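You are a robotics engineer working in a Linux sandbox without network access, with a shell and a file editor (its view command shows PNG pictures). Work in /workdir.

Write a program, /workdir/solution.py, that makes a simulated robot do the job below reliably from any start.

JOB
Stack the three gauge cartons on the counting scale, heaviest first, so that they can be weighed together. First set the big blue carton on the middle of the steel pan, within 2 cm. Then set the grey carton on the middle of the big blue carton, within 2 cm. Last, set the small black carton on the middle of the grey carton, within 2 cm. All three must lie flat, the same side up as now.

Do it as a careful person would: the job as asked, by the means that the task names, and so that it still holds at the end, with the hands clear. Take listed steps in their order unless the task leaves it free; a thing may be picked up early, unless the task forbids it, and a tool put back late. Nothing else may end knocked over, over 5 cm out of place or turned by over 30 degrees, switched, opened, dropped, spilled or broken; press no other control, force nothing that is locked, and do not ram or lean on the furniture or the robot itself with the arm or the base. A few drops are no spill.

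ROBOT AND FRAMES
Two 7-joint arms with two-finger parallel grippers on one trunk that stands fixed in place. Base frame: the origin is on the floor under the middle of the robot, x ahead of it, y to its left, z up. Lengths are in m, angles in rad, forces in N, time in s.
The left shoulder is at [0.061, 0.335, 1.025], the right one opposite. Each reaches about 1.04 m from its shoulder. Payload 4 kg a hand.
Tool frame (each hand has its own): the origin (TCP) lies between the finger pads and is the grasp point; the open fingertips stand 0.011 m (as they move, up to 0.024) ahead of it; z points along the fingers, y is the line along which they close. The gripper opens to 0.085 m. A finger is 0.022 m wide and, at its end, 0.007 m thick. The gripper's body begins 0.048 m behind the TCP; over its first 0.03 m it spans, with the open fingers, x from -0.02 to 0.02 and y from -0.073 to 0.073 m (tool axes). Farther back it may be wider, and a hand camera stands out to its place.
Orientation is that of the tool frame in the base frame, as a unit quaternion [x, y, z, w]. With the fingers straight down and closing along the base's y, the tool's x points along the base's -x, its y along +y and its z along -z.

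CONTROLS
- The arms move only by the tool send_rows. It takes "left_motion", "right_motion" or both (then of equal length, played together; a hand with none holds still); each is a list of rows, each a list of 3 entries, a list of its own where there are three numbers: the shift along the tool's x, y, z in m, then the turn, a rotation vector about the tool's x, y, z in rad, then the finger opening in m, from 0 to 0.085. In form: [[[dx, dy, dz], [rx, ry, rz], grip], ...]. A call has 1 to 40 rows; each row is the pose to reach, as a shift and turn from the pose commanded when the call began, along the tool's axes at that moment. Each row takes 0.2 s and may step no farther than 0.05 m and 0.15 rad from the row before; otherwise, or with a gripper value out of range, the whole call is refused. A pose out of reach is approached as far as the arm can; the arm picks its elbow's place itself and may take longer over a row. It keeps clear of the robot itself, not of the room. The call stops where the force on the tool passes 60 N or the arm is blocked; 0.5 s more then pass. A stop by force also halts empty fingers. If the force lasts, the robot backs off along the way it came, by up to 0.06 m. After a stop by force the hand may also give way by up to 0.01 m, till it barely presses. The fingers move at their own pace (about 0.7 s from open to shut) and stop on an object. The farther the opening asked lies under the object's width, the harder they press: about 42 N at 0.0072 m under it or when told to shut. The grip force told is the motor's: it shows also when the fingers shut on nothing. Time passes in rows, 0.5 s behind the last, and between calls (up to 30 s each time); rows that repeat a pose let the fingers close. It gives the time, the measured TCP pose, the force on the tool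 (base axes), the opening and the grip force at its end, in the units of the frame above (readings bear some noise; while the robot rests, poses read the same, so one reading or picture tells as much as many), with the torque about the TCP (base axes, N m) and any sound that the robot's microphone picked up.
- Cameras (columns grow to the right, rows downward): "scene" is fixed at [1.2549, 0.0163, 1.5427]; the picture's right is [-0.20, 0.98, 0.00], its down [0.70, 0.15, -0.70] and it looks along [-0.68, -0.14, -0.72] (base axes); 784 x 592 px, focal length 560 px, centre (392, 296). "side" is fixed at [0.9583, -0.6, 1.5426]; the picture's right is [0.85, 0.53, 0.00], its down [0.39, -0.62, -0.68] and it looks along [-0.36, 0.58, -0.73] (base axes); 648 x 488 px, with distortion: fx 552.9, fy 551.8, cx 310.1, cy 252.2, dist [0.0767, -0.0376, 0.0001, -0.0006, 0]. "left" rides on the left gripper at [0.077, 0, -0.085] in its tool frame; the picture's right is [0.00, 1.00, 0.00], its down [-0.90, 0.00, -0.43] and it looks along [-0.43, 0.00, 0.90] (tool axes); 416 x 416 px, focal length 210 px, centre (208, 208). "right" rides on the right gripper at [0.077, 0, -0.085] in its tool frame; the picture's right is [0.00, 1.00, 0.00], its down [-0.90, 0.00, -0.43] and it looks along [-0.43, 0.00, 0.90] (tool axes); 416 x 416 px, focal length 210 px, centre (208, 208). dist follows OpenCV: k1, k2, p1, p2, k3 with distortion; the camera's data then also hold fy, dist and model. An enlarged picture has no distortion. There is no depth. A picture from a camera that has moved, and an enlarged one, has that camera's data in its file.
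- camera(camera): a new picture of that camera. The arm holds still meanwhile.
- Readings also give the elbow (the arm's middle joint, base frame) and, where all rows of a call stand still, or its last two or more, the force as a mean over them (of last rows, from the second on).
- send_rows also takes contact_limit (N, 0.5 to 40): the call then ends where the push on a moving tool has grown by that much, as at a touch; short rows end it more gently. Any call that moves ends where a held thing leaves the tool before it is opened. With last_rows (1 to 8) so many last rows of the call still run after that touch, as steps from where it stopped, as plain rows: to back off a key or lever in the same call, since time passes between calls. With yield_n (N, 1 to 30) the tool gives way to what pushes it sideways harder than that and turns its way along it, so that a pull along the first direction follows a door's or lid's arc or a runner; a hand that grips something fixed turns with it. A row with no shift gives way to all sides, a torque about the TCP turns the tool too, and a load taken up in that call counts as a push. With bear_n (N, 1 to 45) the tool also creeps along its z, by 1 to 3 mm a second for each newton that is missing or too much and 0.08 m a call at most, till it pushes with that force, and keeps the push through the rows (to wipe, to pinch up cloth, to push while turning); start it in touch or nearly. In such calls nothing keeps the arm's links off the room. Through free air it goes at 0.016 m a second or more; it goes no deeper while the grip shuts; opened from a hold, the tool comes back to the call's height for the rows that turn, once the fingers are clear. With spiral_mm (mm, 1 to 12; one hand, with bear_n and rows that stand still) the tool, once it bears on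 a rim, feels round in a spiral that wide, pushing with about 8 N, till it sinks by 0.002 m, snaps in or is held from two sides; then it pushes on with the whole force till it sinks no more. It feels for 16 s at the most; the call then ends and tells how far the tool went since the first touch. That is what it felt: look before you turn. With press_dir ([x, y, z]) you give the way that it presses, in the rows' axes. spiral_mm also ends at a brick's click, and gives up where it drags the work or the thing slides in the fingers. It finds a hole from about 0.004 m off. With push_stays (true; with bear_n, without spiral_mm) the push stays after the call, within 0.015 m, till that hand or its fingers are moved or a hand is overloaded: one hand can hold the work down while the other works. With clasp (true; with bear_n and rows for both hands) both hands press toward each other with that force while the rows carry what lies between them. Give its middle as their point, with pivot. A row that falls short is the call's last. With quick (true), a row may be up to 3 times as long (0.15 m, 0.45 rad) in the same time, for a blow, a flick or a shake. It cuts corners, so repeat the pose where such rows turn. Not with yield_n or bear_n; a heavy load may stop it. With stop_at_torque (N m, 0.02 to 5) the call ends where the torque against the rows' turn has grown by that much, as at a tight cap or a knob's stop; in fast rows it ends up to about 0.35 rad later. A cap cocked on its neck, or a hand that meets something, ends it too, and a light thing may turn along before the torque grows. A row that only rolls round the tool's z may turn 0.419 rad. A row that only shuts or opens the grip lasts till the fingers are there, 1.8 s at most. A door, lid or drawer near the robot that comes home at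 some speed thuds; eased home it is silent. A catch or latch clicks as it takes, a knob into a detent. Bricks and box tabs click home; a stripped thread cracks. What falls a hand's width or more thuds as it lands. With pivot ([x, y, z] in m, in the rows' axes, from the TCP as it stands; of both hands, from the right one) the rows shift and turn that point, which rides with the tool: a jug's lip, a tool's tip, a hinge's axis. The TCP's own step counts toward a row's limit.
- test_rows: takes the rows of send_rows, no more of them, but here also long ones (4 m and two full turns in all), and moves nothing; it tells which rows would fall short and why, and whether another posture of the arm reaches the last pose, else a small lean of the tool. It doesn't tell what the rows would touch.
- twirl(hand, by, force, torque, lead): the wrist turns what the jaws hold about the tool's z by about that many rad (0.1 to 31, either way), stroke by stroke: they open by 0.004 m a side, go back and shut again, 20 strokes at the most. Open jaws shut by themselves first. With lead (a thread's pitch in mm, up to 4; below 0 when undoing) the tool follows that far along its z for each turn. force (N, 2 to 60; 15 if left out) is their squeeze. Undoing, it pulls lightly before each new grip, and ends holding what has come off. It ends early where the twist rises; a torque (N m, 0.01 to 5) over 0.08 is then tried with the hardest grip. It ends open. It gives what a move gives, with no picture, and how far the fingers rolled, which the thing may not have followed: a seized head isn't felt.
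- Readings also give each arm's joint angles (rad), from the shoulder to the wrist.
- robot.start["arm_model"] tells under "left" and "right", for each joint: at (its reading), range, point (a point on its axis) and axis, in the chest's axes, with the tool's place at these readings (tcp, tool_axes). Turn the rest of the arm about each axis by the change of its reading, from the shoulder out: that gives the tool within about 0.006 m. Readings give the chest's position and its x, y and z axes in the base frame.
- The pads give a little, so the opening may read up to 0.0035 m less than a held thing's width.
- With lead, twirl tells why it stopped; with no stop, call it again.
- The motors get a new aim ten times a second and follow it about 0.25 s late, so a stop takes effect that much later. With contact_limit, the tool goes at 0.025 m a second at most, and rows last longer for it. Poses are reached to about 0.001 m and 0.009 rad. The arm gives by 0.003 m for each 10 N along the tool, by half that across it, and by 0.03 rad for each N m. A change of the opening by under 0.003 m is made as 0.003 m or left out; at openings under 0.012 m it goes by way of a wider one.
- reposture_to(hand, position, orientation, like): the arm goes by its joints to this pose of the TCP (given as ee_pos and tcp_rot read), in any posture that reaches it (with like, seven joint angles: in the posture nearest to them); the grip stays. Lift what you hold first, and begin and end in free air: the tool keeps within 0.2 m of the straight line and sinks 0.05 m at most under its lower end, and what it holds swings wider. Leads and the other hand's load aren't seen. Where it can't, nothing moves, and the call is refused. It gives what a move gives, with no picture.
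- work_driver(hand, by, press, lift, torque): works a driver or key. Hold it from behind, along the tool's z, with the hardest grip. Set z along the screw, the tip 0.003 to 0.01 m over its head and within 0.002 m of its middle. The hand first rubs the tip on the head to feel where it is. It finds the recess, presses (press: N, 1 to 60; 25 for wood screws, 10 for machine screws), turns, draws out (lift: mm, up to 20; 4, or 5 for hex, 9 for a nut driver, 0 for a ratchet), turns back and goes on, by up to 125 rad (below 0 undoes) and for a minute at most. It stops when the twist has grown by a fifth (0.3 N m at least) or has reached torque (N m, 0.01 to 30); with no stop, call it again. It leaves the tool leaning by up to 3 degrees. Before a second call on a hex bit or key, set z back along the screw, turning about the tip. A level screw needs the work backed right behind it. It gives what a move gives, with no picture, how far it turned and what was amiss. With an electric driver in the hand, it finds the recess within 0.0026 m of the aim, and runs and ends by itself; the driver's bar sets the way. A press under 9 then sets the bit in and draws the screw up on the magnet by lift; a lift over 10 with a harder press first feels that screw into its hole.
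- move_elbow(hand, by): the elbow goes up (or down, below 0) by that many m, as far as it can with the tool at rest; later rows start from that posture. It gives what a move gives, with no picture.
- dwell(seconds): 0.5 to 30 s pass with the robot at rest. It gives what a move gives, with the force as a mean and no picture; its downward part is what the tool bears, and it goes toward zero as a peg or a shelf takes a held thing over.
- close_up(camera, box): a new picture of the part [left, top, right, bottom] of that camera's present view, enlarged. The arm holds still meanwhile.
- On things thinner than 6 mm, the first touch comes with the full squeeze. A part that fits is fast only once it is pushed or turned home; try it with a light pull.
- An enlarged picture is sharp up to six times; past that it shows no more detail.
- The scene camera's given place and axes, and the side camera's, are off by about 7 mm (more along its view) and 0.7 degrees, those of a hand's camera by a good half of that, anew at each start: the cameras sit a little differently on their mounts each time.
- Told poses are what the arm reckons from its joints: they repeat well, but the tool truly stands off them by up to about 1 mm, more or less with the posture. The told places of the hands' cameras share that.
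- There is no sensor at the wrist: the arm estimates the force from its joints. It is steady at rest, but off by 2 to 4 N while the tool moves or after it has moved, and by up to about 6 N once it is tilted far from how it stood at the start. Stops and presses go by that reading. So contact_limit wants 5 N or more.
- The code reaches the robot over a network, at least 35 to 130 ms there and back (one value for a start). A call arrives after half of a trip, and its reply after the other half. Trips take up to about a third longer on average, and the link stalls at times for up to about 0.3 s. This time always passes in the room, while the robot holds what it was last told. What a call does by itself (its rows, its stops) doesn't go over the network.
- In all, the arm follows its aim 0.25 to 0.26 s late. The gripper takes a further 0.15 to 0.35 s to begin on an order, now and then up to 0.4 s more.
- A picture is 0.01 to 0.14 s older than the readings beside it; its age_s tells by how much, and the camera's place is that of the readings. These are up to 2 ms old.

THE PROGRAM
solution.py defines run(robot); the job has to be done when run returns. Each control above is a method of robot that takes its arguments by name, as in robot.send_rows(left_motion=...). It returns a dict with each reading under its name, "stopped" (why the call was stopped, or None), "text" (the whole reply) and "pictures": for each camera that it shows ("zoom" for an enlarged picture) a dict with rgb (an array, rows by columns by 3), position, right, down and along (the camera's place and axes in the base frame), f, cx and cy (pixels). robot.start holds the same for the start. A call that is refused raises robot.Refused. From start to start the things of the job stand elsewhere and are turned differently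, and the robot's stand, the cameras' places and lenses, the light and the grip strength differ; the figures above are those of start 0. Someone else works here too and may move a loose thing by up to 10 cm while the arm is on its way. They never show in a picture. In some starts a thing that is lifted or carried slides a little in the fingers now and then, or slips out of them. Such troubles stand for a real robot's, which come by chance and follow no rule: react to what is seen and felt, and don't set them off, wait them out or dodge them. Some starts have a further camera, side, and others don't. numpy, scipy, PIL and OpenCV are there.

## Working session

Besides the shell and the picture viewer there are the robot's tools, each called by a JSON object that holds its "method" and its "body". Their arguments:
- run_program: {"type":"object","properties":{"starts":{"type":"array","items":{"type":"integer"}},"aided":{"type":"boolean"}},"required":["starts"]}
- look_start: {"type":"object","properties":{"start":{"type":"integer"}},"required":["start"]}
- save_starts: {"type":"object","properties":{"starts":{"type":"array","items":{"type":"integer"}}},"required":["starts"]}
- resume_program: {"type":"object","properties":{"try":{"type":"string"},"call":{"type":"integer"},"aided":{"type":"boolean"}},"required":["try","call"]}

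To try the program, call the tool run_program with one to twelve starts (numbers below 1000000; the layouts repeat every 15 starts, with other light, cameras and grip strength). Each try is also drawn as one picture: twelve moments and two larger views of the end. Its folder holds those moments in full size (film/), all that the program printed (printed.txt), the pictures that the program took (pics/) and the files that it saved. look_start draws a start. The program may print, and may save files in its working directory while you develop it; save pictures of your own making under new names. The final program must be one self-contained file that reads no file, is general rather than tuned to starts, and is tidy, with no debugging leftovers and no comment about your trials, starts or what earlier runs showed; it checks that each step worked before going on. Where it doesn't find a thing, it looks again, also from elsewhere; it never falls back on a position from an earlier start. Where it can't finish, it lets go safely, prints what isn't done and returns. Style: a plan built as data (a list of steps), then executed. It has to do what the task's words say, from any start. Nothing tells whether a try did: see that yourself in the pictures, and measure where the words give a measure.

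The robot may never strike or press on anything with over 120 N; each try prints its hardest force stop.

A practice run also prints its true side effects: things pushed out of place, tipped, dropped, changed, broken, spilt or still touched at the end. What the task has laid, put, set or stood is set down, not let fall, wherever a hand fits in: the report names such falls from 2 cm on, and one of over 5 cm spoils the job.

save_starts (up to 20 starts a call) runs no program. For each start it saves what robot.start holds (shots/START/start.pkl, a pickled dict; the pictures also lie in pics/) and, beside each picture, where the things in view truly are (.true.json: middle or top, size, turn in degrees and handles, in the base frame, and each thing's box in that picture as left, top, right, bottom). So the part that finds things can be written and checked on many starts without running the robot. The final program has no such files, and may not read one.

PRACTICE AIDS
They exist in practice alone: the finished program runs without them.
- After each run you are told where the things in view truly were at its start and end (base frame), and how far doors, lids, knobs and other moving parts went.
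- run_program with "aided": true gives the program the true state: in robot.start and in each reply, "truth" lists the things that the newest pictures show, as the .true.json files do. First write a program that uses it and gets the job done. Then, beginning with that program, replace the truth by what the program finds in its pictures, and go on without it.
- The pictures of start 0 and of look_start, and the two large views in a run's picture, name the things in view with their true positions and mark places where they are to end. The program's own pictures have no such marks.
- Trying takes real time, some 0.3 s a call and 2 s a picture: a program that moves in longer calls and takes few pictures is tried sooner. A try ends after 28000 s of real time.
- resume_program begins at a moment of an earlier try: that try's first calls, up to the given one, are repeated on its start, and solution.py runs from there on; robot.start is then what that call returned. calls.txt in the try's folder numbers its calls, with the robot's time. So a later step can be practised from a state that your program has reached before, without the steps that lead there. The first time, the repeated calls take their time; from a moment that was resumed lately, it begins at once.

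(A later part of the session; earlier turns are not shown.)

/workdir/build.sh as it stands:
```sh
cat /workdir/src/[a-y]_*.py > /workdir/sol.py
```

```bash
cd /workdir; sh build.sh; wc sol.py; cat sol.py | sed -n 1,420p
```

```text
 1589  8505 73710 sol.py
"""Stack the three gauge cartons on the counting scale, heaviest first.

The job is the list PLAN at the end of this file. Scale and cartons are found by matching
their known shapes to the pictures, every grasp is chosen with a model of the hand and the
arm, and every step is checked with the hand camera before the next one begins.

Poses are 4 x 4 matrices. The origin of a thing is the middle of its top face (for the scale,
of its pan), with x across it, y along it and z up. A box is (x0, x1, y0, y1, z0, z1).
"""
import itertools
from dataclasses import dataclass
from functools import lru_cache

import cv2
import numpy as np
from scipy import fft, ndimage
from scipy.optimize import least_squares
from scipy.spatial.transform import Rotation


# ------------------------------------------------------------------------------ geometry

def frame(position=(0, 0, 0), turn=(0, 0, 0)):
    pose = np.eye(4)
    pose[:3, :3] = Rotation.from_rotvec(turn).as_matrix()
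    pose[:3, 3] = position
    return pose


def level(position, yaw):
    return frame(position, (0, 0, yaw))


def shifted(pose, by):
    moved = pose.copy()
    moved[:3, 3] += by
    return moved


def raised(pose, by):
    return shifted(pose, (0, 0, by))


def no_lower_than(pose, height):
    return raised(pose, max(height - pose[2, 3], 0))


def inverse(pose):
    return np.linalg.inv(pose)


def apply(pose, points):
    return np.asarray(points) @ pose[:3, :3].T + pose[:3, 3]


def yaw_of(pose):
    return np.arctan2(pose[1, 0], pose[0, 0])


def lean_of(pose):
    return np.arccos(np.clip(pose[2, 2], -1, 1))


def wrap(angle):
    return (angle + np.pi) % (2 * np.pi) - np.pi


def turns(step, reach=180):
    """Angles from -reach to reach, both given in degrees."""
    return np.radians(np.arange(-reach, reach + (reach < 180), step))


def step_between(start, end):
    """Shift and rotation vector that lead from one pose to another, in the first one's axes."""
    step = inverse(start) @ end
    return step[:3, 3], Rotation.from_matrix(step[:3, :3]).as_rotvec()


def apart(one, other):
    """Horizontal distance between two poses."""
    return float(np.linalg.norm(one[:2, 3] - other[:2, 3]))


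def line(start, end, shift_step, turn_step):
    """Poses along the straight way from start (left out) to end."""
    shift, turn = step_between(start, end)
    count = int(np.ceil(max(np.linalg.norm(shift) / shift_step,
                            np.linalg.norm(turn) / turn_step, 1)))
    return [start @ frame(shift * i / count, turn * i / count) for i in range(1, count + 1)]


def tool_pose(position, heading, tilt):
    """The tool leaning from straight down toward the heading, with its camera on top."""
    ahead, up = np.array([np.cos(heading), np.sin(heading), 0]), np.array([0, 0, 1])
    x = np.cos(tilt) * ahead + np.sin(tilt) * up
    z = np.sin(tilt) * ahead - np.cos(tilt) * up
    pose = frame(position)
    pose[:3, :3] = np.column_stack([x, np.cross(z, x), z])
    return pose


def box_distance(points, boxes):
    """Signed distance of each point from the nearest of some boxes."""
    nearest = np.full(points.shape[:-1], np.inf)
    for box in np.asarray(boxes):
        gaps = np.maximum(box[0::2] - points, points - box[1::2])
        outside = np.sqrt((np.maximum(gaps, 0) ** 2).sum(-1))
        nearest = np.minimum(nearest, outside + np.minimum(gaps.max(-1), 0))
    return nearest


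def box_blocks(eye, points, boxes, margin):
    """Which points lie behind one of the boxes, each grown by the margin."""
    with np.errstate(divide="ignore", invalid="ignore"):
        scale = 1 / (points - eye)
        blocked = np.zeros(points.shape[:-1], bool)
        for box in np.asarray(boxes):
            low, high = (box[0::2] - margin - eye) * scale, (box[1::2] + margin - eye) * scale
            enter, leave = np.minimum(low, high).max(-1), np.maximum(low, high).min(-1)
            blocked |= (enter < leave) & (enter > 0) & (enter < 1)
    return blocked


@lru_cache(maxsize=None)
def box_skin(boxes):
    """Points spread over the faces of some boxes, more densely on the small ones."""
    skin = []
    for box in np.asarray(boxes):
        low, high = box[0::2], box[1::2]
        spacing = np.clip((high - low).min() / 3, 0.006, 0.015)
        axes = [np.linspace(a, b, int(np.ceil((b - a) / spacing)) + 1) for a, b in zip(low, high)]
        points = np.stack(np.meshgrid(*axes), -1).reshape(-1, 3)
        skin.append(points[(np.isclose(points, low) | np.isclose(points, high)).any(1)])
    return np.concatenate(skin)


# -------------------------------------------------------------------------------- shapes

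@dataclass(frozen=True)
class Shape:
    """What is known of a thing before it is seen."""
    boxes: tuple            # the room that it takes up
    edges: tuple = ()       # (from, to, +1 / -1 / 0: brighter / darker / either on the left)
    patches: tuple = ()     # (x0, x1, y0, y1, colour) painted in turn on its top
    mass: float = 0.0

    @property
    def width(self):
        return self.boxes[0][1] - self.boxes[0][0]

    @property
    def length(self):
        return self.boxes[0][3] - self.boxes[0][2]

    @property
    def height(self):
        return -min(box[4] for box in self.boxes)

    @property
    def top_points(self):
        x0, x1, y0, y1, _ = self.patches[0]
        grid = np.meshgrid(np.linspace(x0, x1, 6), np.linspace(y0, y1, 12), [0])
        return np.stack(grid, -1).reshape(-1, 3)


def outline(x0, x1, y0, y1, z=0.0, inside=0):
    corners = [(x0, y0, z), (x1, y0, z), (x1, y1, z), (x0, y1, z)]
    return tuple((a, b, inside) for a, b in zip(corners, corners[1:] + corners[:1]))


def carton_shape(size, mass, face, colours, flap=0.0, stains=()):
    """A carton with a title, a rule and a headed label printed on its top face."""
    width, length, height = size
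    x, y = face[0] / 2, face[1] / 2
    card, title, rule, label, heading = (
        (x0 * x, x1 * x, y0 * y, y1 * y) for x0, x1, y0, y1 in
        [(-0.93, 0.93, -0.96, 0.96), (-0.73, 0.73, 0.48, 0.69), (-0.82, 0.82, 0.28, 0.33),
         (-0.70, 0.70, -0.89, -0.16), (-0.60, 0.60, -0.39, -0.25)])
    patches = [(*at, colour) for at, colour in zip((card, title, rule, label, heading), colours)]
    patches[4:4] = [(x0 * x, x1 * x, y0 * y, y1 * y, colour) for x0, x1, y0, y1, colour in stains]
    edges = outline(-x, x, -y, y) + outline(*rule, inside=1)[::2]
    if not stains:
        edges += outline(*label, inside=1)
    boxes = [(-width / 2, width / 2, -length / 2, length / 2, -height, 0)]
    if flap:
        boxes.append((-x, x, -length / 2 - flap, -length / 2, -0.012, 0))
    return Shape(tuple(boxes), edges, tuple(patches), mass)


BENCH_COLOUR = (115, 121, 114)
CARTONS = {
    "blue": carton_shape(
        (0.070, 0.118, 0.045), 0.5, (0.068, 0.1145),
        [(70, 145, 182), (106, 164, 190), (190, 225, 240), (195, 208, 198), (165, 178, 172)],
        flap=0.010),
    "grey": carton_shape(
        (0.050, 0.120, 0.034), 0.3, (0.0484, 0.117),
        [(186, 181, 186), (215, 220, 228), (220, 235, 240), (165, 175, 170), (122, 130, 128)],
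        stains=[(-0.05, 0.75, -0.8, 0.1, (130, 132, 132)), (-1, -0.6, -0.05, 0.4, (150, 148, 150))]),
    "black": carton_shape(
        (0.049, 0.090, 0.018), 0.15, (0.0454, 0.0872),
        [(90, 97, 103), (113, 126, 130), (150, 170, 175), (165, 176, 172), (135, 145, 143)]),
}
DISPLAY = outline(-0.121, 0.061, -0.181, -0.140, -0.013, inside=-1)
SCALE = Shape(
    boxes=((-0.128, 0.128, -0.118, 0.118, -0.013, 0),                   # pan
           (-0.135, 0.135, -0.200, 0.130, -0.088, -0.013),              # housing
           (-0.163, 0.163, -0.184, -0.156, -0.088, -0.085),             # brackets
           (-0.163, 0.163, 0.087, 0.113, -0.088, -0.085),
           (-0.101, -0.079, -0.213, -0.200, -0.052, -0.030),            # two buttons
           (-0.031, -0.009, -0.213, -0.200, -0.052, -0.030),
           (0.067, 0.093, -0.226, -0.200, -0.056, -0.030)),             # power switch
    edges=DISPLAY + outline(-0.128, 0.128, -0.118, 0.118))
OPEN = 0.085


def finger_advance(opening):
    """How far the fingers have swung forward, against the wide open hand."""
    return np.sqrt(0.0575 ** 2 - (0.037 - (OPEN - opening) / 2) ** 2) - 0.044


@lru_cache(maxsize=None)
def hand_shape(opening):
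    """Gripper and wrist in the tool frame; the first box is a pad."""
    y, z = opening / 2, finger_advance(opening)

    def link(half_width, start, end, pieces):
        return [(-half_width, half_width, a - 0.0055, a + 0.0055, b - 0.0055, b + 0.0055)
                for a, b in np.linspace(start, end, pieces)]

    finger = [(-0.011, 0.011, y, y + 0.007, z - 0.0265, z + 0.011),
              (-0.0075, 0.0075, y + 0.007, y + 0.014, z - 0.033, z + 0.0045),
              (-0.0135, 0.0135, y + 0.007, y + 0.031, z - 0.046, z - 0.034)]
    finger += link(0.0135, (y + 0.0255, z - 0.048), (0.032 + 0.030 * (opening / OPEN) ** 0.25,
                                                    2 * z - 0.088), 4)
    finger += link(0.0185, (y + 0.0075, z - 0.034), (0.0132, -0.0775), 6)
    body = [(-0.018, 0.018, -0.022, 0.022, -0.065, -0.048),             # palm
            (-0.020, 0.020, -0.042, 0.042, -0.103, -0.065),
            (-0.038, 0.038, -0.038, 0.038, -0.142, -0.103),
            (-0.056, -0.032, -0.025, 0.025, -0.121, -0.082),            # connector
            (0.079, 0.097, -0.014, 0.014, -0.118, -0.086),              # camera
            (0.030, 0.078, -0.046, 0.046, -0.170, -0.138),
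            (-0.044, 0.044, -0.044, 0.044, -0.350, -0.142)]             # wrist
    mirrored = [(x0, x1, -y1, -y0, z0, z1) for x0, x1, y0, y1, z0, z1 in finger]
    return Shape(tuple(finger + mirrored + body))


@dataclass
class Thing:
    name: str
    shape: Shape
    pose: np.ndarray

    def at(self, pose):
        return Thing(self.name, self.shape, pose)

    @property
    def middle(self):
        return self.pose[:3, 3]

    @property
    def skin(self):
        return apply(self.pose, box_skin(self.shape.boxes))

    def distance(self, points):
        return box_distance(apply(inverse(self.pose), points), self.shape.boxes)

    def hides(self, eye, points, margin=0.0):
        local = inverse(self.pose)
        return box_blocks(apply(local, eye), apply(local, points), self.shape.boxes, margin)


# -------------------------------------------------------------------------------- vision

def tones(rgb):
    """Brightness and two hues; exposure and colour cast only add a constant to each."""
    red, green, blue = np.moveaxis(np.log(np.asarray(rgb, np.float32) + 20), -1, 0)
    return np.stack([(red + green + blue) / 3, 2.5 * (red + blue - 2 * green),
                     1.2 * (blue - red)], -1)


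def sample(image, pixels):
    grid = (pixels.reshape(-1, pixels.shape[-2], 2) - 0.5).astype(np.float32)
    values = cv2.remap(image, grid, None, cv2.INTER_LINEAR, borderMode=cv2.BORDER_REPLICATE)
    return values.reshape(pixels.shape[:-1] + image.shape[2:])


class Camera:
    """What the program works out about a camera: its mount's error and the bench's tones."""

    def __init__(self, shift, turn):
        self.doubt = np.repeat([shift, turn], 3)
        self.error = np.zeros(6)
        self.bench = None


class View:
    """One picture, with the parts of the robot that may stand in its way."""

    def __init__(self, camera, picture, blockers):
        self.camera, self.picture, self.blockers = camera, picture, blockers
        self.tones = tones(picture["rgb"])
        self.told = frame(picture["position"])
        self.told[:3, :3] = np.column_stack([picture[axis] for axis in ("right", "down", "along")])

    @property
    def pose(self):
        return self.told @ frame(self.camera.error[:3], self.camera.error[3:])

    def project(self, points):
        local = apply(inverse(self.pose), points)
        x, y = np.moveaxis(local[..., :2] / np.maximum(local[..., 2:], 0.01), -1, 0)
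        picture = self.picture
        if picture.get("dist") is not None:
            k1, k2, p1, p2, k3 = picture["dist"]
            r = np.minimum(x * x + y * y, 1.0)
            gain = 1 + r * (k1 + r * (k2 + r * k3))
            x, y = (x * gain + 2 * p1 * x * y + p2 * (r + 2 * x * x),
                    y * gain + 2 * p2 * x * y + p1 * (r + 2 * y * y))
        return np.stack([picture["f"] * x + picture["cx"],
                         picture.get("fy", picture["f"]) * y + picture["cy"]], -1)

    def pixels_per_metre(self, points):
        return self.picture["f"] / np.maximum(apply(inverse(self.pose), points)[..., 2], 0.01)

    def shows(self, points, others=()):
        """Which points lie in the picture, not behind the robot or one of the other things."""
        pixels = self.project(points)
        shown = ((pixels > 3) & (pixels < np.array(self.tones.shape[1::-1]) - 3)).all(-1)
        eye = self.pose[:3, 3]
        toward = eye - points
        nearer = points + 0.004 * toward / np.linalg.norm(toward, axis=-1, keepdims=True)
        for thing in list(others) + self.blockers:
            shown[shown] = ~thing.hides(eye, nearer[shown], 0.001)
        return shown

    def rectified(self, plane, cells, cell, others=()):
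        """The picture laid on a square of a plane: its tones, and where they are valid."""
        points = plane_points(plane, cells, cell)
        blur = max(0.4 * cell * self.pixels_per_metre(plane[:3, 3]), 0.5)
        image = cv2.GaussianBlur(self.tones, (0, 0), min(blur, 4))
        return sample(image, self.project(points)), self.shows(points, others)


def plane_points(plane, cells, cell):
    along = np.arange(-cells, cells + 1) * cell
    x, y = np.meshgrid(along, along)
    return apply(plane, np.stack([x, y, 0 * x], -1))


@lru_cache(maxsize=2048)
def template(shape, cell, yaw):
    """The top of a shape, turned by yaw: its tones against the bench's, and their weights."""
    x0, x1, y0, y1, card = shape.patches[0]
    fine, cells = 3, int(np.ceil(np.hypot(x1, y1) / cell))
    points = plane_points(level((0, 0, 0), -yaw), cells * fine + 1, cell / fine)
    x, y = points[..., 0], points[..., 1]
    weight = ((abs(x) < x1) & (abs(y) < y1)).astype(np.float32)
    colour = np.full(points.shape, card, np.float32)
    for x0, x1, y0, y1, paint in shape.patches:
        colour[(x > x0) & (x < x1) & (y > y0) & (y < y1)] = paint
    image = cv2.GaussianBlur(tones(colour) - tones(BENCH_COLOUR), (0, 0), 0.5 * fine)
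    return image[1::fine, 1::fine], cv2.blur(weight, (fine, fine))[1::fine, 1::fine]


def match(view, shape, plane, span, cell, yaws, others=(), bench=None):
    """Likeness (up to 1) of a shape's top to a picture, for every yaw and place on a plane.

    Pattern and contrast always count; given the bench's tones, the overall colour does too.
    """
    reach = len(template(shape, cell, 0.0)[1]) // 2
    cells = int(round(span / cell))
    image, valid = view.rectified(plane, cells + reach, cell, others)
    image -= image.mean((0, 1)) if bench is None else bench
    size = (fft.next_fast_len(len(image), True),) * 2

    def spectra(values, weight):
        layers = [*np.moveaxis(values, -1, 0), (values ** 2).sum(-1), np.ones_like(weight)]
        return fft.rfft2(np.array(layers, np.float32) * weight, size)

    seen = spectra(image, valid.astype(np.float32))
    scores = []
    for yaw in yaws:
        values, weight = template(shape, cell, float(yaw))
        model = spectra(values, weight).conj()
        products = [seen * model[4], seen[4] * model[:4], (seen[:3] * model[:3]).sum(0)[None]]
        sums = fft.irfft2(np.concatenate(products), size)[:, :2 * cells + 1, :2 * cells + 1]
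        count = np.maximum(sums[4], 1)
        mean = sums / count
        spread_seen = np.maximum(mean[3] - (mean[:3] ** 2).sum(0), 1e-4)
        spread_model = np.maximum(mean[8] - (mean[5:8] ** 2).sum(0), 0.002)
        likeness = (mean[9] - (mean[:3] * mean[5:8]).sum(0)) / np.sqrt(spread_seen * spread_model)
        likeness *= np.exp(-(np.log(spread_seen / spread_model) / 3.5) ** 2)
        if bench is not None:
            likeness *= np.exp(-((mean[:3] - mean[5:8]) ** 2).sum(0) / 0.5 ** 2)
        scores.append(likeness * np.clip((count / weight.sum() - 0.15) / 0.4, 0, 1))
    return np.array(scores)


def match_edges(view, shape, plane, span, cell, yaws):
    """Like match, by the shape's edges alone: for things whose look changes with the light."""
    pieces = edge_pieces(shape.edges)[0]
    points = pieces.reshape(-1, 3)
    along = np.repeat(pieces[:, -1] - pieces[:, 0], 5, axis=0)
    normal = np.exp(2j * np.arctan2(along[:, 0], -along[:, 1]))
    cells, reach = int(round(span / cell)), int(np.linalg.norm(points, axis=1).max() / cell) + 1
    size = (fft.next_fast_len(2 * (cells + reach) + 1),) * 2
    fields = {}
    for z in set(points[:, 2]):
        image, valid = view.rectified(raised(plane, z), cells + reach, cell)
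        rise_y, rise_x = np.gradient(image[..., 0])
        rise = (rise_x + 1j * rise_y) ** 2
        field = ndimage.gaussian_filter(valid * rise / (abs(rise) + 0.03 ** 2), 0.5)
        fields[z] = fft.fft2(field.astype(np.complex64), size)
    scores = []
    for yaw in yaws:
        column, row, _ = np.round(apply(level((0, 0, 0), yaw), points) / cell + reach).astype(int).T
        total = 0
        for z, field in fields.items():
            model, here = np.zeros(size, np.complex64), points[:, 2] == z
```

```bash
cd /workdir; sed -n 421,860p sol.py
```

```text
            np.add.at(model, (row[here], column[here]), normal[here] * np.exp(2j * yaw))
            total = total + field * fft.fft2(model).conj()
        scores.append(fft.ifft2(total).real[:2 * cells + 1, :2 * cells + 1] / len(points))
    return np.array(scores)


def peaks(scores, plane, cell, yaws, count, spacing):
    """The best (likeness, pose) pairs of a score table, at least spacing apart."""
    best, turn = scores.max(0), scores.argmax(0)
    cells = len(best) // 2
    rows, columns = np.nonzero(best == ndimage.maximum_filter(best, 2 * int(spacing / cell) + 1))
    order = np.argsort(-best[rows, columns])[:count]
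    return [(float(best[r, c]),
             plane @ level(((c - cells) * cell, (r - cells) * cell, 0), yaws[turn[r, c]]))
            for r, c in zip(rows[order], columns[order])]


@lru_cache(maxsize=None)
def edge_pieces(edges):
    """Edges cut into short pieces: five points along each, and its brighter side."""
    points, sides = [], []
    for start, end, side in edges:
        count = int(np.ceil(np.linalg.norm(np.subtract(end, start)) / 0.016))
        along = (np.arange(5 * count) + 0.5) / (5 * count)
        points.append((start + along[:, None] * np.subtract(end, start)).reshape(count, 5, 3))
        sides += [side] * count
    return np.concatenate(points), np.array(sides)


class Marks:
    """Where a picture shows the edges of a thing, sought within a radius of its present pose."""

    def __init__(self, view, thing, radius, others):
        self.view, self.thing = view, thing
        local, sides = edge_pieces(thing.shape.edges)
        points = apply(thing.pose, local)
        shown = view.shows(points, others).all(1)
        local, sides, points = local[shown], sides[shown], points[shown]
        self.points = local[:, 2]
        if not len(local):
            return
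        pixels = view.project(points)
        along = pixels[:, -1] - pixels[:, 0]
        along /= np.linalg.norm(along, axis=1, keepdims=True) + 1e-9
        self.normals = np.column_stack([along[:, 1], -along[:, 0]])
        scale = view.pixels_per_metre(points[:, 2])
        reach = np.maximum(radius * scale, 1.5)[:, None]
        steps = int(2 * reach.max()) + 4
        offsets = np.arange(-steps, steps + 1) / 2
        across = pixels[:, :, None] + offsets[:, None] * self.normals[:, None, None]
        profile = np.median(sample(view.tones, across), axis=1)
        slope = ndimage.gaussian_filter1d(profile, 1.5, axis=1, order=1) * 2
        contrast = np.sqrt((slope ** 2 * (1, 0.25, 0.25)).sum(-1))
        contrast *= (sides[:, None] * slope[..., 0] >= 0)
        crest = (contrast >= np.roll(contrast, 1, 1)) & (contrast > np.roll(contrast, -1, 1))
        worth = np.sqrt(contrast) * np.exp(-(offsets / reach) ** 2) * crest * (abs(offsets) <= reach)
        rows, best = np.arange(len(local)), np.clip(worth.argmax(1), 1, len(offsets) - 2)
        before, top, after = (contrast[rows, best + k] for k in (-1, 0, 1))
        fine = np.clip((before - after) / np.minimum(2 * (before + after - 2 * top), -1e-9), -1, 1)
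        self.places = (pixels[:, 2] * self.normals).sum(1) + offsets[best] + fine / 2
        self.tolerance = np.hypot(0.4, max(0.0006, radius / 6) * scale)
        self.weight = np.clip((top - 0.01) / 0.04, 0, 1) * (worth.max(1) > 0)

    def misfit(self):
        pixels = self.view.project(apply(self.thing.pose, self.points))
        return ((pixels * self.normals).sum(1) - self.places) / self.tolerance


def fit(thing, doubt, views, radii, others=(), camera=None):
    """Move a thing, or else correct a camera, till the thing's edges lie on those in the pictures.

    doubt is how far each of the six values may be off. Returns the share of the edges in view
    that were found.
    """
    start, values, marks = thing.pose, np.zeros(6) if camera is None else camera.error / doubt, []

    def residuals(trial):
        step = trial * doubt
        if camera is None:
            thing.pose = start @ frame(step[:3], step[3:])
        else:
            camera.error = step
        misfits = [m.weight * np.arcsinh(m.misfit() / 0.8) for m in marks]
        return np.concatenate([0.6 * np.sign(m) * np.minimum(abs(m), 1.5 + 0.1 * abs(m))
                               for m in misfits] + [trial])

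    for radius in radii:
        marks = [m for m in (Marks(v, thing, radius, others) for v in views) if len(m.points)]
        values = least_squares(residuals, values, max_nfev=12).x
        residuals(values)
    found = [(abs(m.misfit()) < 2) & (m.weight > 0.3) for m in marks]
    return float(np.concatenate(found).mean()) if found else 0.0


def texture(view):
    """The fine detail of a picture, evened out so that shadows do not count."""
    bright = view.tones[..., 0]
    detail = cv2.GaussianBlur(bright, (0, 0), 0.8) - cv2.GaussianBlur(bright, (0, 0), 3)
    detail /= np.sqrt(cv2.GaussianBlur(detail ** 2, (0, 0), 8) + 0.01 ** 2)
    return np.clip(128 + 40 * detail, 0, 255).astype(np.uint8)


def trace(thing, old_view, view, guess):
    """Follow the print on a thing's top from an old picture into a new one, from a guessed pose.

    Returns the share of the print that was found again, and the new pose.
    """
    points = thing.shape.top_points * (0.7, 0.85, 1)
    old, new = ((seen.project(apply(pose, points)) - 0.5).astype(np.float32)
                for seen, pose in ((old_view, thing.pose), (view, guess)))
    picture = texture(view)
    expected = cv2.warpPerspective(texture(old_view), cv2.findHomography(old, new)[0],
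                                   picture.shape[::-1])
    found = cv2.calcOpticalFlowPyrLK(expected, picture, new, None, winSize=(21, 21), maxLevel=2)[0]

    def pose_for(trial):
        return guess @ frame(0.005 * trial[:3], trial[3:] * (0.1, 0.01, 0.02))

    def misfit(trial):
        return view.project(apply(pose_for(trial), points)) - 0.5 - found

    best = least_squares(lambda trial: np.append(misfit(trial), 0.3 * trial), np.zeros(6),
                         loss="cauchy", max_nfev=30).x
    return float((np.linalg.norm(misfit(best), axis=1) < 1.5).mean()), pose_for(best)


def calibrate(camera, views):
    """Correct a hand camera's mount so that its rays to the same features meet."""
    detector, features = cv2.SIFT_create(contrastThreshold=0.02, enable_precise_upscale=True), []
    for view in views:
        picture = view.picture
        grey = cv2.cvtColor(np.asarray(picture["rgb"], np.uint8), cv2.COLOR_RGB2GRAY)
        spots, looks = detector.detectAndCompute(grey, None)
        if len(spots) > 10:
            pixels = np.array([spot.pt for spot in spots]) + 0.5 - (picture["cx"], picture["cy"])
            features.append((view, np.column_stack([pixels / picture["f"], np.ones(len(spots))]), looks))

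    def meeting(view, rays, other_view, other_rays):
        one, other = view.pose, other_view.pose
        rays, other_rays = rays @ one[:3, :3].T, other_rays @ other[:3, :3].T
        base, normal = other[:3, 3] - one[:3, 3], np.cross(rays, other_rays)
        spread = np.linalg.norm(normal, axis=1) + 1e-9
        depth = (np.cross(base, other_rays) * normal).sum(1) / spread ** 2
        return normal @ base / spread, depth, spread

    pairs = []
    for (view, rays, looks), (other_view, other_rays, other_looks) in itertools.combinations(features, 2):
        same = [best for best, second in cv2.BFMatcher().knnMatch(looks, other_looks, k=2)
                if best.distance < 0.7 * second.distance]
        ones, others = rays[[m.queryIdx for m in same]], other_rays[[m.trainIdx for m in same]]
        gap, depth, spread = meeting(view, ones, other_view, others)
        sound = (abs(gap) < 0.01) & (depth > 0.15) & (depth < 0.7) & (spread > 0.1)
        pairs.append((0.002 * depth[sound], (view, ones[sound], other_view, others[sound])))

    def residuals(trial):
        camera.error = trial * camera.doubt
        return np.concatenate([meeting(*pair)[0] / noise for noise, pair in pairs] + [trial])

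    residuals(least_squares(residuals, camera.error / camera.doubt, loss="cauchy").x)

# ---------------------------------------------------------------------------------- arms

class Setback(Exception):
    """A step did not work out; it may be tried again from a fresh look."""


UPPER_ARM, FOREARM, WRIST_TO_TCP = 0.4207, 0.3144, 0.3095
ELBOW_MASS, WRIST_MASS, HAND_MASS = 1.98, 1.95, 1.04      # the arm's mass, lumped at three points
SHOULDER_MOMENT = 3.43                                    # kg m that the shoulder holds up
EASY_POSTURE = (-0.6, 0.8, -1.3, 1.8, 1.2, 0.7, -0.8)     # elbow up and out, wrist mid-range
EYE, GAZE = (0.077, 0, -0.085), (-0.36, 0, 0.93)          # a clear line of sight of a hand camera


def corner(side, other_side, opposite):
    """The angle of a triangle between two of its sides."""
    return np.arccos(np.clip((side ** 2 + other_side ** 2 - opposite ** 2)
                             / (2 * side * other_side), -1, 1))


def limb(start, end, radius):
    """A box round one link of an arm."""
    turn = Rotation.align_vectors([end - start], [(0, 0, 1)])[0].as_rotvec()
    box = (-radius, radius, -radius, radius, -radius, np.linalg.norm(end - start) + radius)
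    return Thing("arm", Shape((box,)), frame(start, turn))


class Arm:
    """One arm with its gripper and camera. readings is shared by both arms."""

    def __init__(self, robot, side, readings):
        self.robot, self.side, self.readings = robot, side, readings
        self.camera = Camera(0.003, 0.005)
        self.opening = OPEN
        self.shoulder = readings["chest position"] + (
            np.array(readings["arm_model"][side]["point"][1]) @ readings["chest axes"])

    def read(self, name):
        return np.array(self.readings[f"{self.side}_{name}"], float)

    @property
    def pose(self):
        return frame(self.read("ee_pos"), Rotation.from_quat(self.read("tcp_rot")).as_rotvec())

    @property
    def width(self):
        return float(self.read("width"))

    @property
    def hand(self):
        return Thing("hand", hand_shape(round(min(self.width, OPEN), 4)), self.pose)

    @property
    def parts(self):
        elbow, wrist = self.read("elbow"), apply(self.pose, (0, 0, -WRIST_TO_TCP))
        return [self.hand, limb(self.shoulder, elbow, 0.05), limb(elbow, wrist, 0.045)]

    def heading_to(self, point):
        return np.arctan2(point[1] - self.shoulder[1], point[0] - self.shoulder[0])

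    def slack(self, poses, lift=0.0, load=0.0):
        """About how far (m) tool poses lie inside the limits of elbow, wrist and shoulder."""
        along = poses[..., :3, 2]
        reach = poses[..., :3, 3] + (0, 0, lift) - WRIST_TO_TCP * along - self.shoulder
        span, out = np.linalg.norm(reach, axis=-1), np.linalg.norm(reach[..., :2], axis=-1)
        outward, slope = (reach * along)[..., :2].sum(-1) / out, np.arctan2(out, -reach[..., 2])
        upper_arm = slope + corner(span, UPPER_ARM, FOREARM)
        forearm = slope - corner(span, FOREARM, UPPER_ARM)
        bend = np.arccos(np.clip(np.sin(forearm) * outward - np.cos(forearm) * along[..., 2], -1, 1))
        moment = (ELBOW_MASS * UPPER_ARM * np.sin(upper_arm) + WRIST_MASS * out
                  + (HAND_MASS + load) * (out + WRIST_TO_TCP * outward))
        return np.min([span - 0.27, UPPER_ARM + FOREARM - 0.005 - span, (1.9 - bend) / 4,
                       out - 0.16, (SHOULDER_MOMENT - moment) / 5], axis=0)

    def viewpoint(self, target, heading, tilt, distance):
        """A tool pose in reach, turned about as asked, whose camera looks at a point, or None."""
        sight = np.add(EYE, np.multiply(GAZE, distance))
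        choices = sorted(itertools.product(turns(10), np.radians(np.arange(-10, 71, 5))),
                         key=lambda choice: abs(choice[0]) + 2 * abs(choice[1] - tilt))
        for turn, lean in choices:
            tool = tool_pose((0, 0, 0), heading + turn, lean)
            tool = shifted(tool, target - apply(tool, sight))
            if self.slack(tool) > 0.02:
                return tool
        return None

    def call(self, control, **arguments):
        try:
            reply = getattr(self.robot, control)(**arguments)
        except self.robot.Refused as refusal:
            raise Setback(f"{control} was refused: {refusal}") from None
        if control != "test_rows":
            self.readings.update(reply)
        return reply

    def rows(self, poses):
        steps = (step_between(self.pose, pose) for pose in poses)
        return {f"{self.side}_motion": [[list(shift), list(turn), float(self.opening)]
                                        for shift, turn in steps]}

    def way(self, waypoints, shift_step, turn_step):
        return [pose for start, end in zip([self.pose] + waypoints, waypoints)
                for pose in line(start, end, shift_step, turn_step)]

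    def can_follow(self, waypoints):
        reply = self.call("test_rows", **self.rows(self.way(waypoints, 0.15, 0.45)[:40]))
        return "every row is in reach" in reply["text"]

    def follow(self, waypoints, pace=0.03, **options):
        """Go through the waypoints; returns why the robot stopped early, or None."""
        poses = self.way(waypoints, pace, 0.1)
        for first in range(0, len(poses), 28):
            stopped = self.call("send_rows", **self.rows(poses[first:first + 28]), **options)["stopped"]
            if stopped:
                return stopped
        return None

    def height_over(self, pose):
        return self.pose[2, 3] - pose[2, 3]

    def is_at(self, pose, within=0.005):
        shift, turn = step_between(self.pose, pose)
        return np.linalg.norm(shift) < within and np.linalg.norm(turn) < 8 * within

    def move(self, waypoints, pace=0.03, **options):
        stopped = self.follow(waypoints, pace, **options)
        if not stopped and not self.is_at(waypoints[-1]) and self.is_at(waypoints[-1], 0.03):
            stopped = self.follow(waypoints[-1:], 0.01, **options)
        if stopped or not self.is_at(waypoints[-1]):
            raise Setback(f"the {self.side} arm did not arrive ({stopped or 'out of reach'})")

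    def grip(self, opening):
        self.opening = min(opening, OPEN)
        self.follow([self.pose])

    def holds(self, width):
        return abs(self.width - width) < 0.004 and self.read("grasp_force") > 3

    def is_wound_up(self):
        """Whether the wrist is near the end of its turn."""
        return abs(self.read("joint angles")[[4, 6]]).max() > 2.1

    def reposture(self, pose, easy=True):
        """Go to a pose by the joints; False if there is no way."""
        try:
            self.call("reposture_to", hand=self.side, position=list(pose[:3, 3]),
                      orientation=list(Rotation.from_matrix(pose[:3, :3]).as_quat()),
                      **({"like": list(EASY_POSTURE)} if easy else {}))
        except Setback:
            return False
        return self.is_at(pose, 0.02)

    def look(self):
        picture = self.robot.camera(camera=self.side)["pictures"][self.side]
        return View(self.camera, picture, [self.hand])

# --------------------------------------------------------------------------------- scene

def locate_scale(views, centre, span, cell, heights):
    """The (likeness, pose) of the scale that suits all the views best."""
    yaws, found = turns(3), []
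    for z in heights:
        plane = level((*centre[:2], z), 0)
        scores = np.mean([match_edges(view, SCALE, plane, span, cell, yaws) for view in views], 0)
        found += peaks(scores, plane, cell, yaws, 1, span)
    return max(found, key=lambda sight: sight[0])


def locate_held(carton, old_view, view, hold, tool):
    """Where a held carton is now, or None; it may have slid in the fingers and swung in them.

    The old view shows it on its support; hold is its pose in the tool frame when it was gripped.
    """
    pads = frame((0, 0, 0.008))
    guesses = [raised(tool @ pads @ frame(turn=(0, swing, 0)) @ inverse(pads) @ hold
                      @ frame((0, slide, 0)), -sink)
               for swing, slide, sink in itertools.product(turns(15, 30), (0, -0.012, 0.012), (0, 0.012))]
    share, pose = max((trace(carton, old_view, view, guess) for guess in guesses),
                      key=lambda sight: sight[0])
    return pose if share > 0.4 else None


class Bench:
    """A map of the bench round the scale: how far it goes, and what unknown things lie on it."""
    CELL, CELLS, CLUTTER_HEIGHT = 0.0025, 200, 0.023

    def __init__(self, scale):
        self.plane = scale.pose @ frame((0, -0.15, -SCALE.height))
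        self.height = self.plane[2, 3]
        self.points = plane_points(self.plane, self.CELLS, self.CELL)
        self.near_scale = scale.distance(self.points) < 0.12
        self.strangeness = np.full(self.near_scale.shape, np.inf)
        self.to_edge = self.to_clutter = None

    def learn_tones(self, views, things):
        seen = [view.rectified(self.plane, self.CELLS, self.CELL, things) for view in views]
        near = np.concatenate([image[valid & self.near_scale] for image, valid in seen])
        if len(near) > 500:
            views[0].camera.bench = np.median(near, axis=0)

    def update(self, views, things):
        """Where one of the views shows bare bench, nothing lies; what none shows stays as it was."""
        fresh = np.full(self.near_scale.shape, np.inf)
        for view in views:
            image, valid = view.rectified(self.plane, self.CELLS, self.CELL, things)
            bright, pink, blue = np.moveaxis(cv2.blur(image, (3, 3)) - view.camera.bench, -1, 0)
            odd = np.maximum(pink - 0.1 * bright - 0.7 * np.minimum(blue + 0.02, 0), blue - 0.15)
            valid = ndimage.binary_erosion(valid, iterations=2)
            fresh[valid] = np.minimum(fresh, odd)[valid]
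        self.strangeness = np.where(np.isfinite(fresh), fresh, self.strangeness)
        for thing in things:
            self.strangeness[thing.distance(self.points) < 0.004] = np.inf
        if self.to_edge is None:
            self.outline_bench()
        clutter = np.isfinite(self.strangeness) & (self.strangeness > 0.11) & (self.to_edge > 0.008)
        clutter = ndimage.binary_fill_holes(ndimage.binary_opening(clutter, np.ones((4, 4))))
        self.to_clutter = self.CELL * np.maximum(ndimage.distance_transform_edt(~clutter) - 0.5, 0)

    def outline_bench(self):
        parts, _ = ndimage.label(ndimage.binary_opening(self.strangeness < 0.07, np.ones((7, 7))))
        bare = np.isin(parts, np.unique(parts[self.near_scale & (parts > 0)]))
        inside = np.zeros(bare.shape, np.uint8)
        if bare.any():
            cv2.fillConvexPoly(inside, cv2.convexHull(np.argwhere(bare.T).astype(np.int32)), 1)
        self.to_edge = self.CELL * ndimage.distance_transform_edt(inside)

    def at(self, table, points):
        cells = apply(inverse(self.plane), points)[:, 1::-1] / self.CELL + self.CELLS
        return table[tuple(np.clip(np.round(cells).astype(int), 0, 2 * self.CELLS).T)]

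    def distance(self, points):
        above = np.maximum(points[:, 2] - self.height - self.CLUTTER_HEIGHT, 0)
        return np.hypot(self.at(self.to_clutter, points), above)


class Scene:
    """Where the scale and the cartons are, as far as the pictures have shown it."""

    def __init__(self, scale):
        self.scale, self.bench, self.cartons = scale, Bench(scale), {}

    def things(self, without=None):
        return [self.scale] + [carton for name, carton in self.cartons.items() if name != without]

    def clearance(self, points, without=None):
        """Least distance of some points from the scale, the cartons and unknown things."""
        points = points[points[:, 2] < self.scale.middle[2] + 0.15]
        return min(thing.distance(points).min(initial=0.1)
                   for thing in self.things(without) + [self.bench])

    def align(self, view):
        """Correct a fixed camera's mount by how it shows the scale."""
        yaws, pose = turns(2, 2), self.scale.pose
        (_, seen), = peaks(match_edges(view, SCALE, pose, 0.04, 0.003, yaws), pose, 0.003, yaws, 1, 0.05)
        view.camera.error[:3] += (pose[:3, 3] - seen[:3, 3]) @ view.told[:3, :3]
        fit(self.scale, view.camera.doubt, [view], (0.008, 0.005, 0.003, 0.003), camera=view.camera)

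    def sightings(self, name, view, centre, span, bottoms, count=1):
        """The best (likeness, pose) pairs for a carton that lies at one of the given heights."""
        shape, yaws, found = CARTONS[name], turns(7.5), []
        for bottom in bottoms:
            plane = level((*centre[:2], bottom + shape.height), 0)
            scores = match(view, shape, plane, span, 0.003, yaws, self.things(name), view.camera.bench)
            found += peaks(scores, plane, 0.003, yaws, count, 0.04)
        return sorted(found, key=lambda sight: -sight[0])[:count]

    def guesses(self, name, views):
        """Likely poses of a carton anywhere round the scale, the best first."""
        bottoms = (self.bench.height, self.scale.middle[2] + 0.03)
        found = [sight for view in views
                 for sight in self.sightings(name, view, self.bench.plane[:3, 3], 0.5, bottoms, 4)]
        poses = []
        for likeness, pose in sorted(found, key=lambda sight: -sight[0]):
            if likeness > 0.4 and all(apart(pose, other) > 0.06 for other in poses):
                poses.append(pose)
        return poses

    def resting_heights(self, name):
        return [self.bench.height] + [thing.middle[2] for thing in self.things(name)]

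    def measure(self, name, view, guess, least_likeness=0.45):
```

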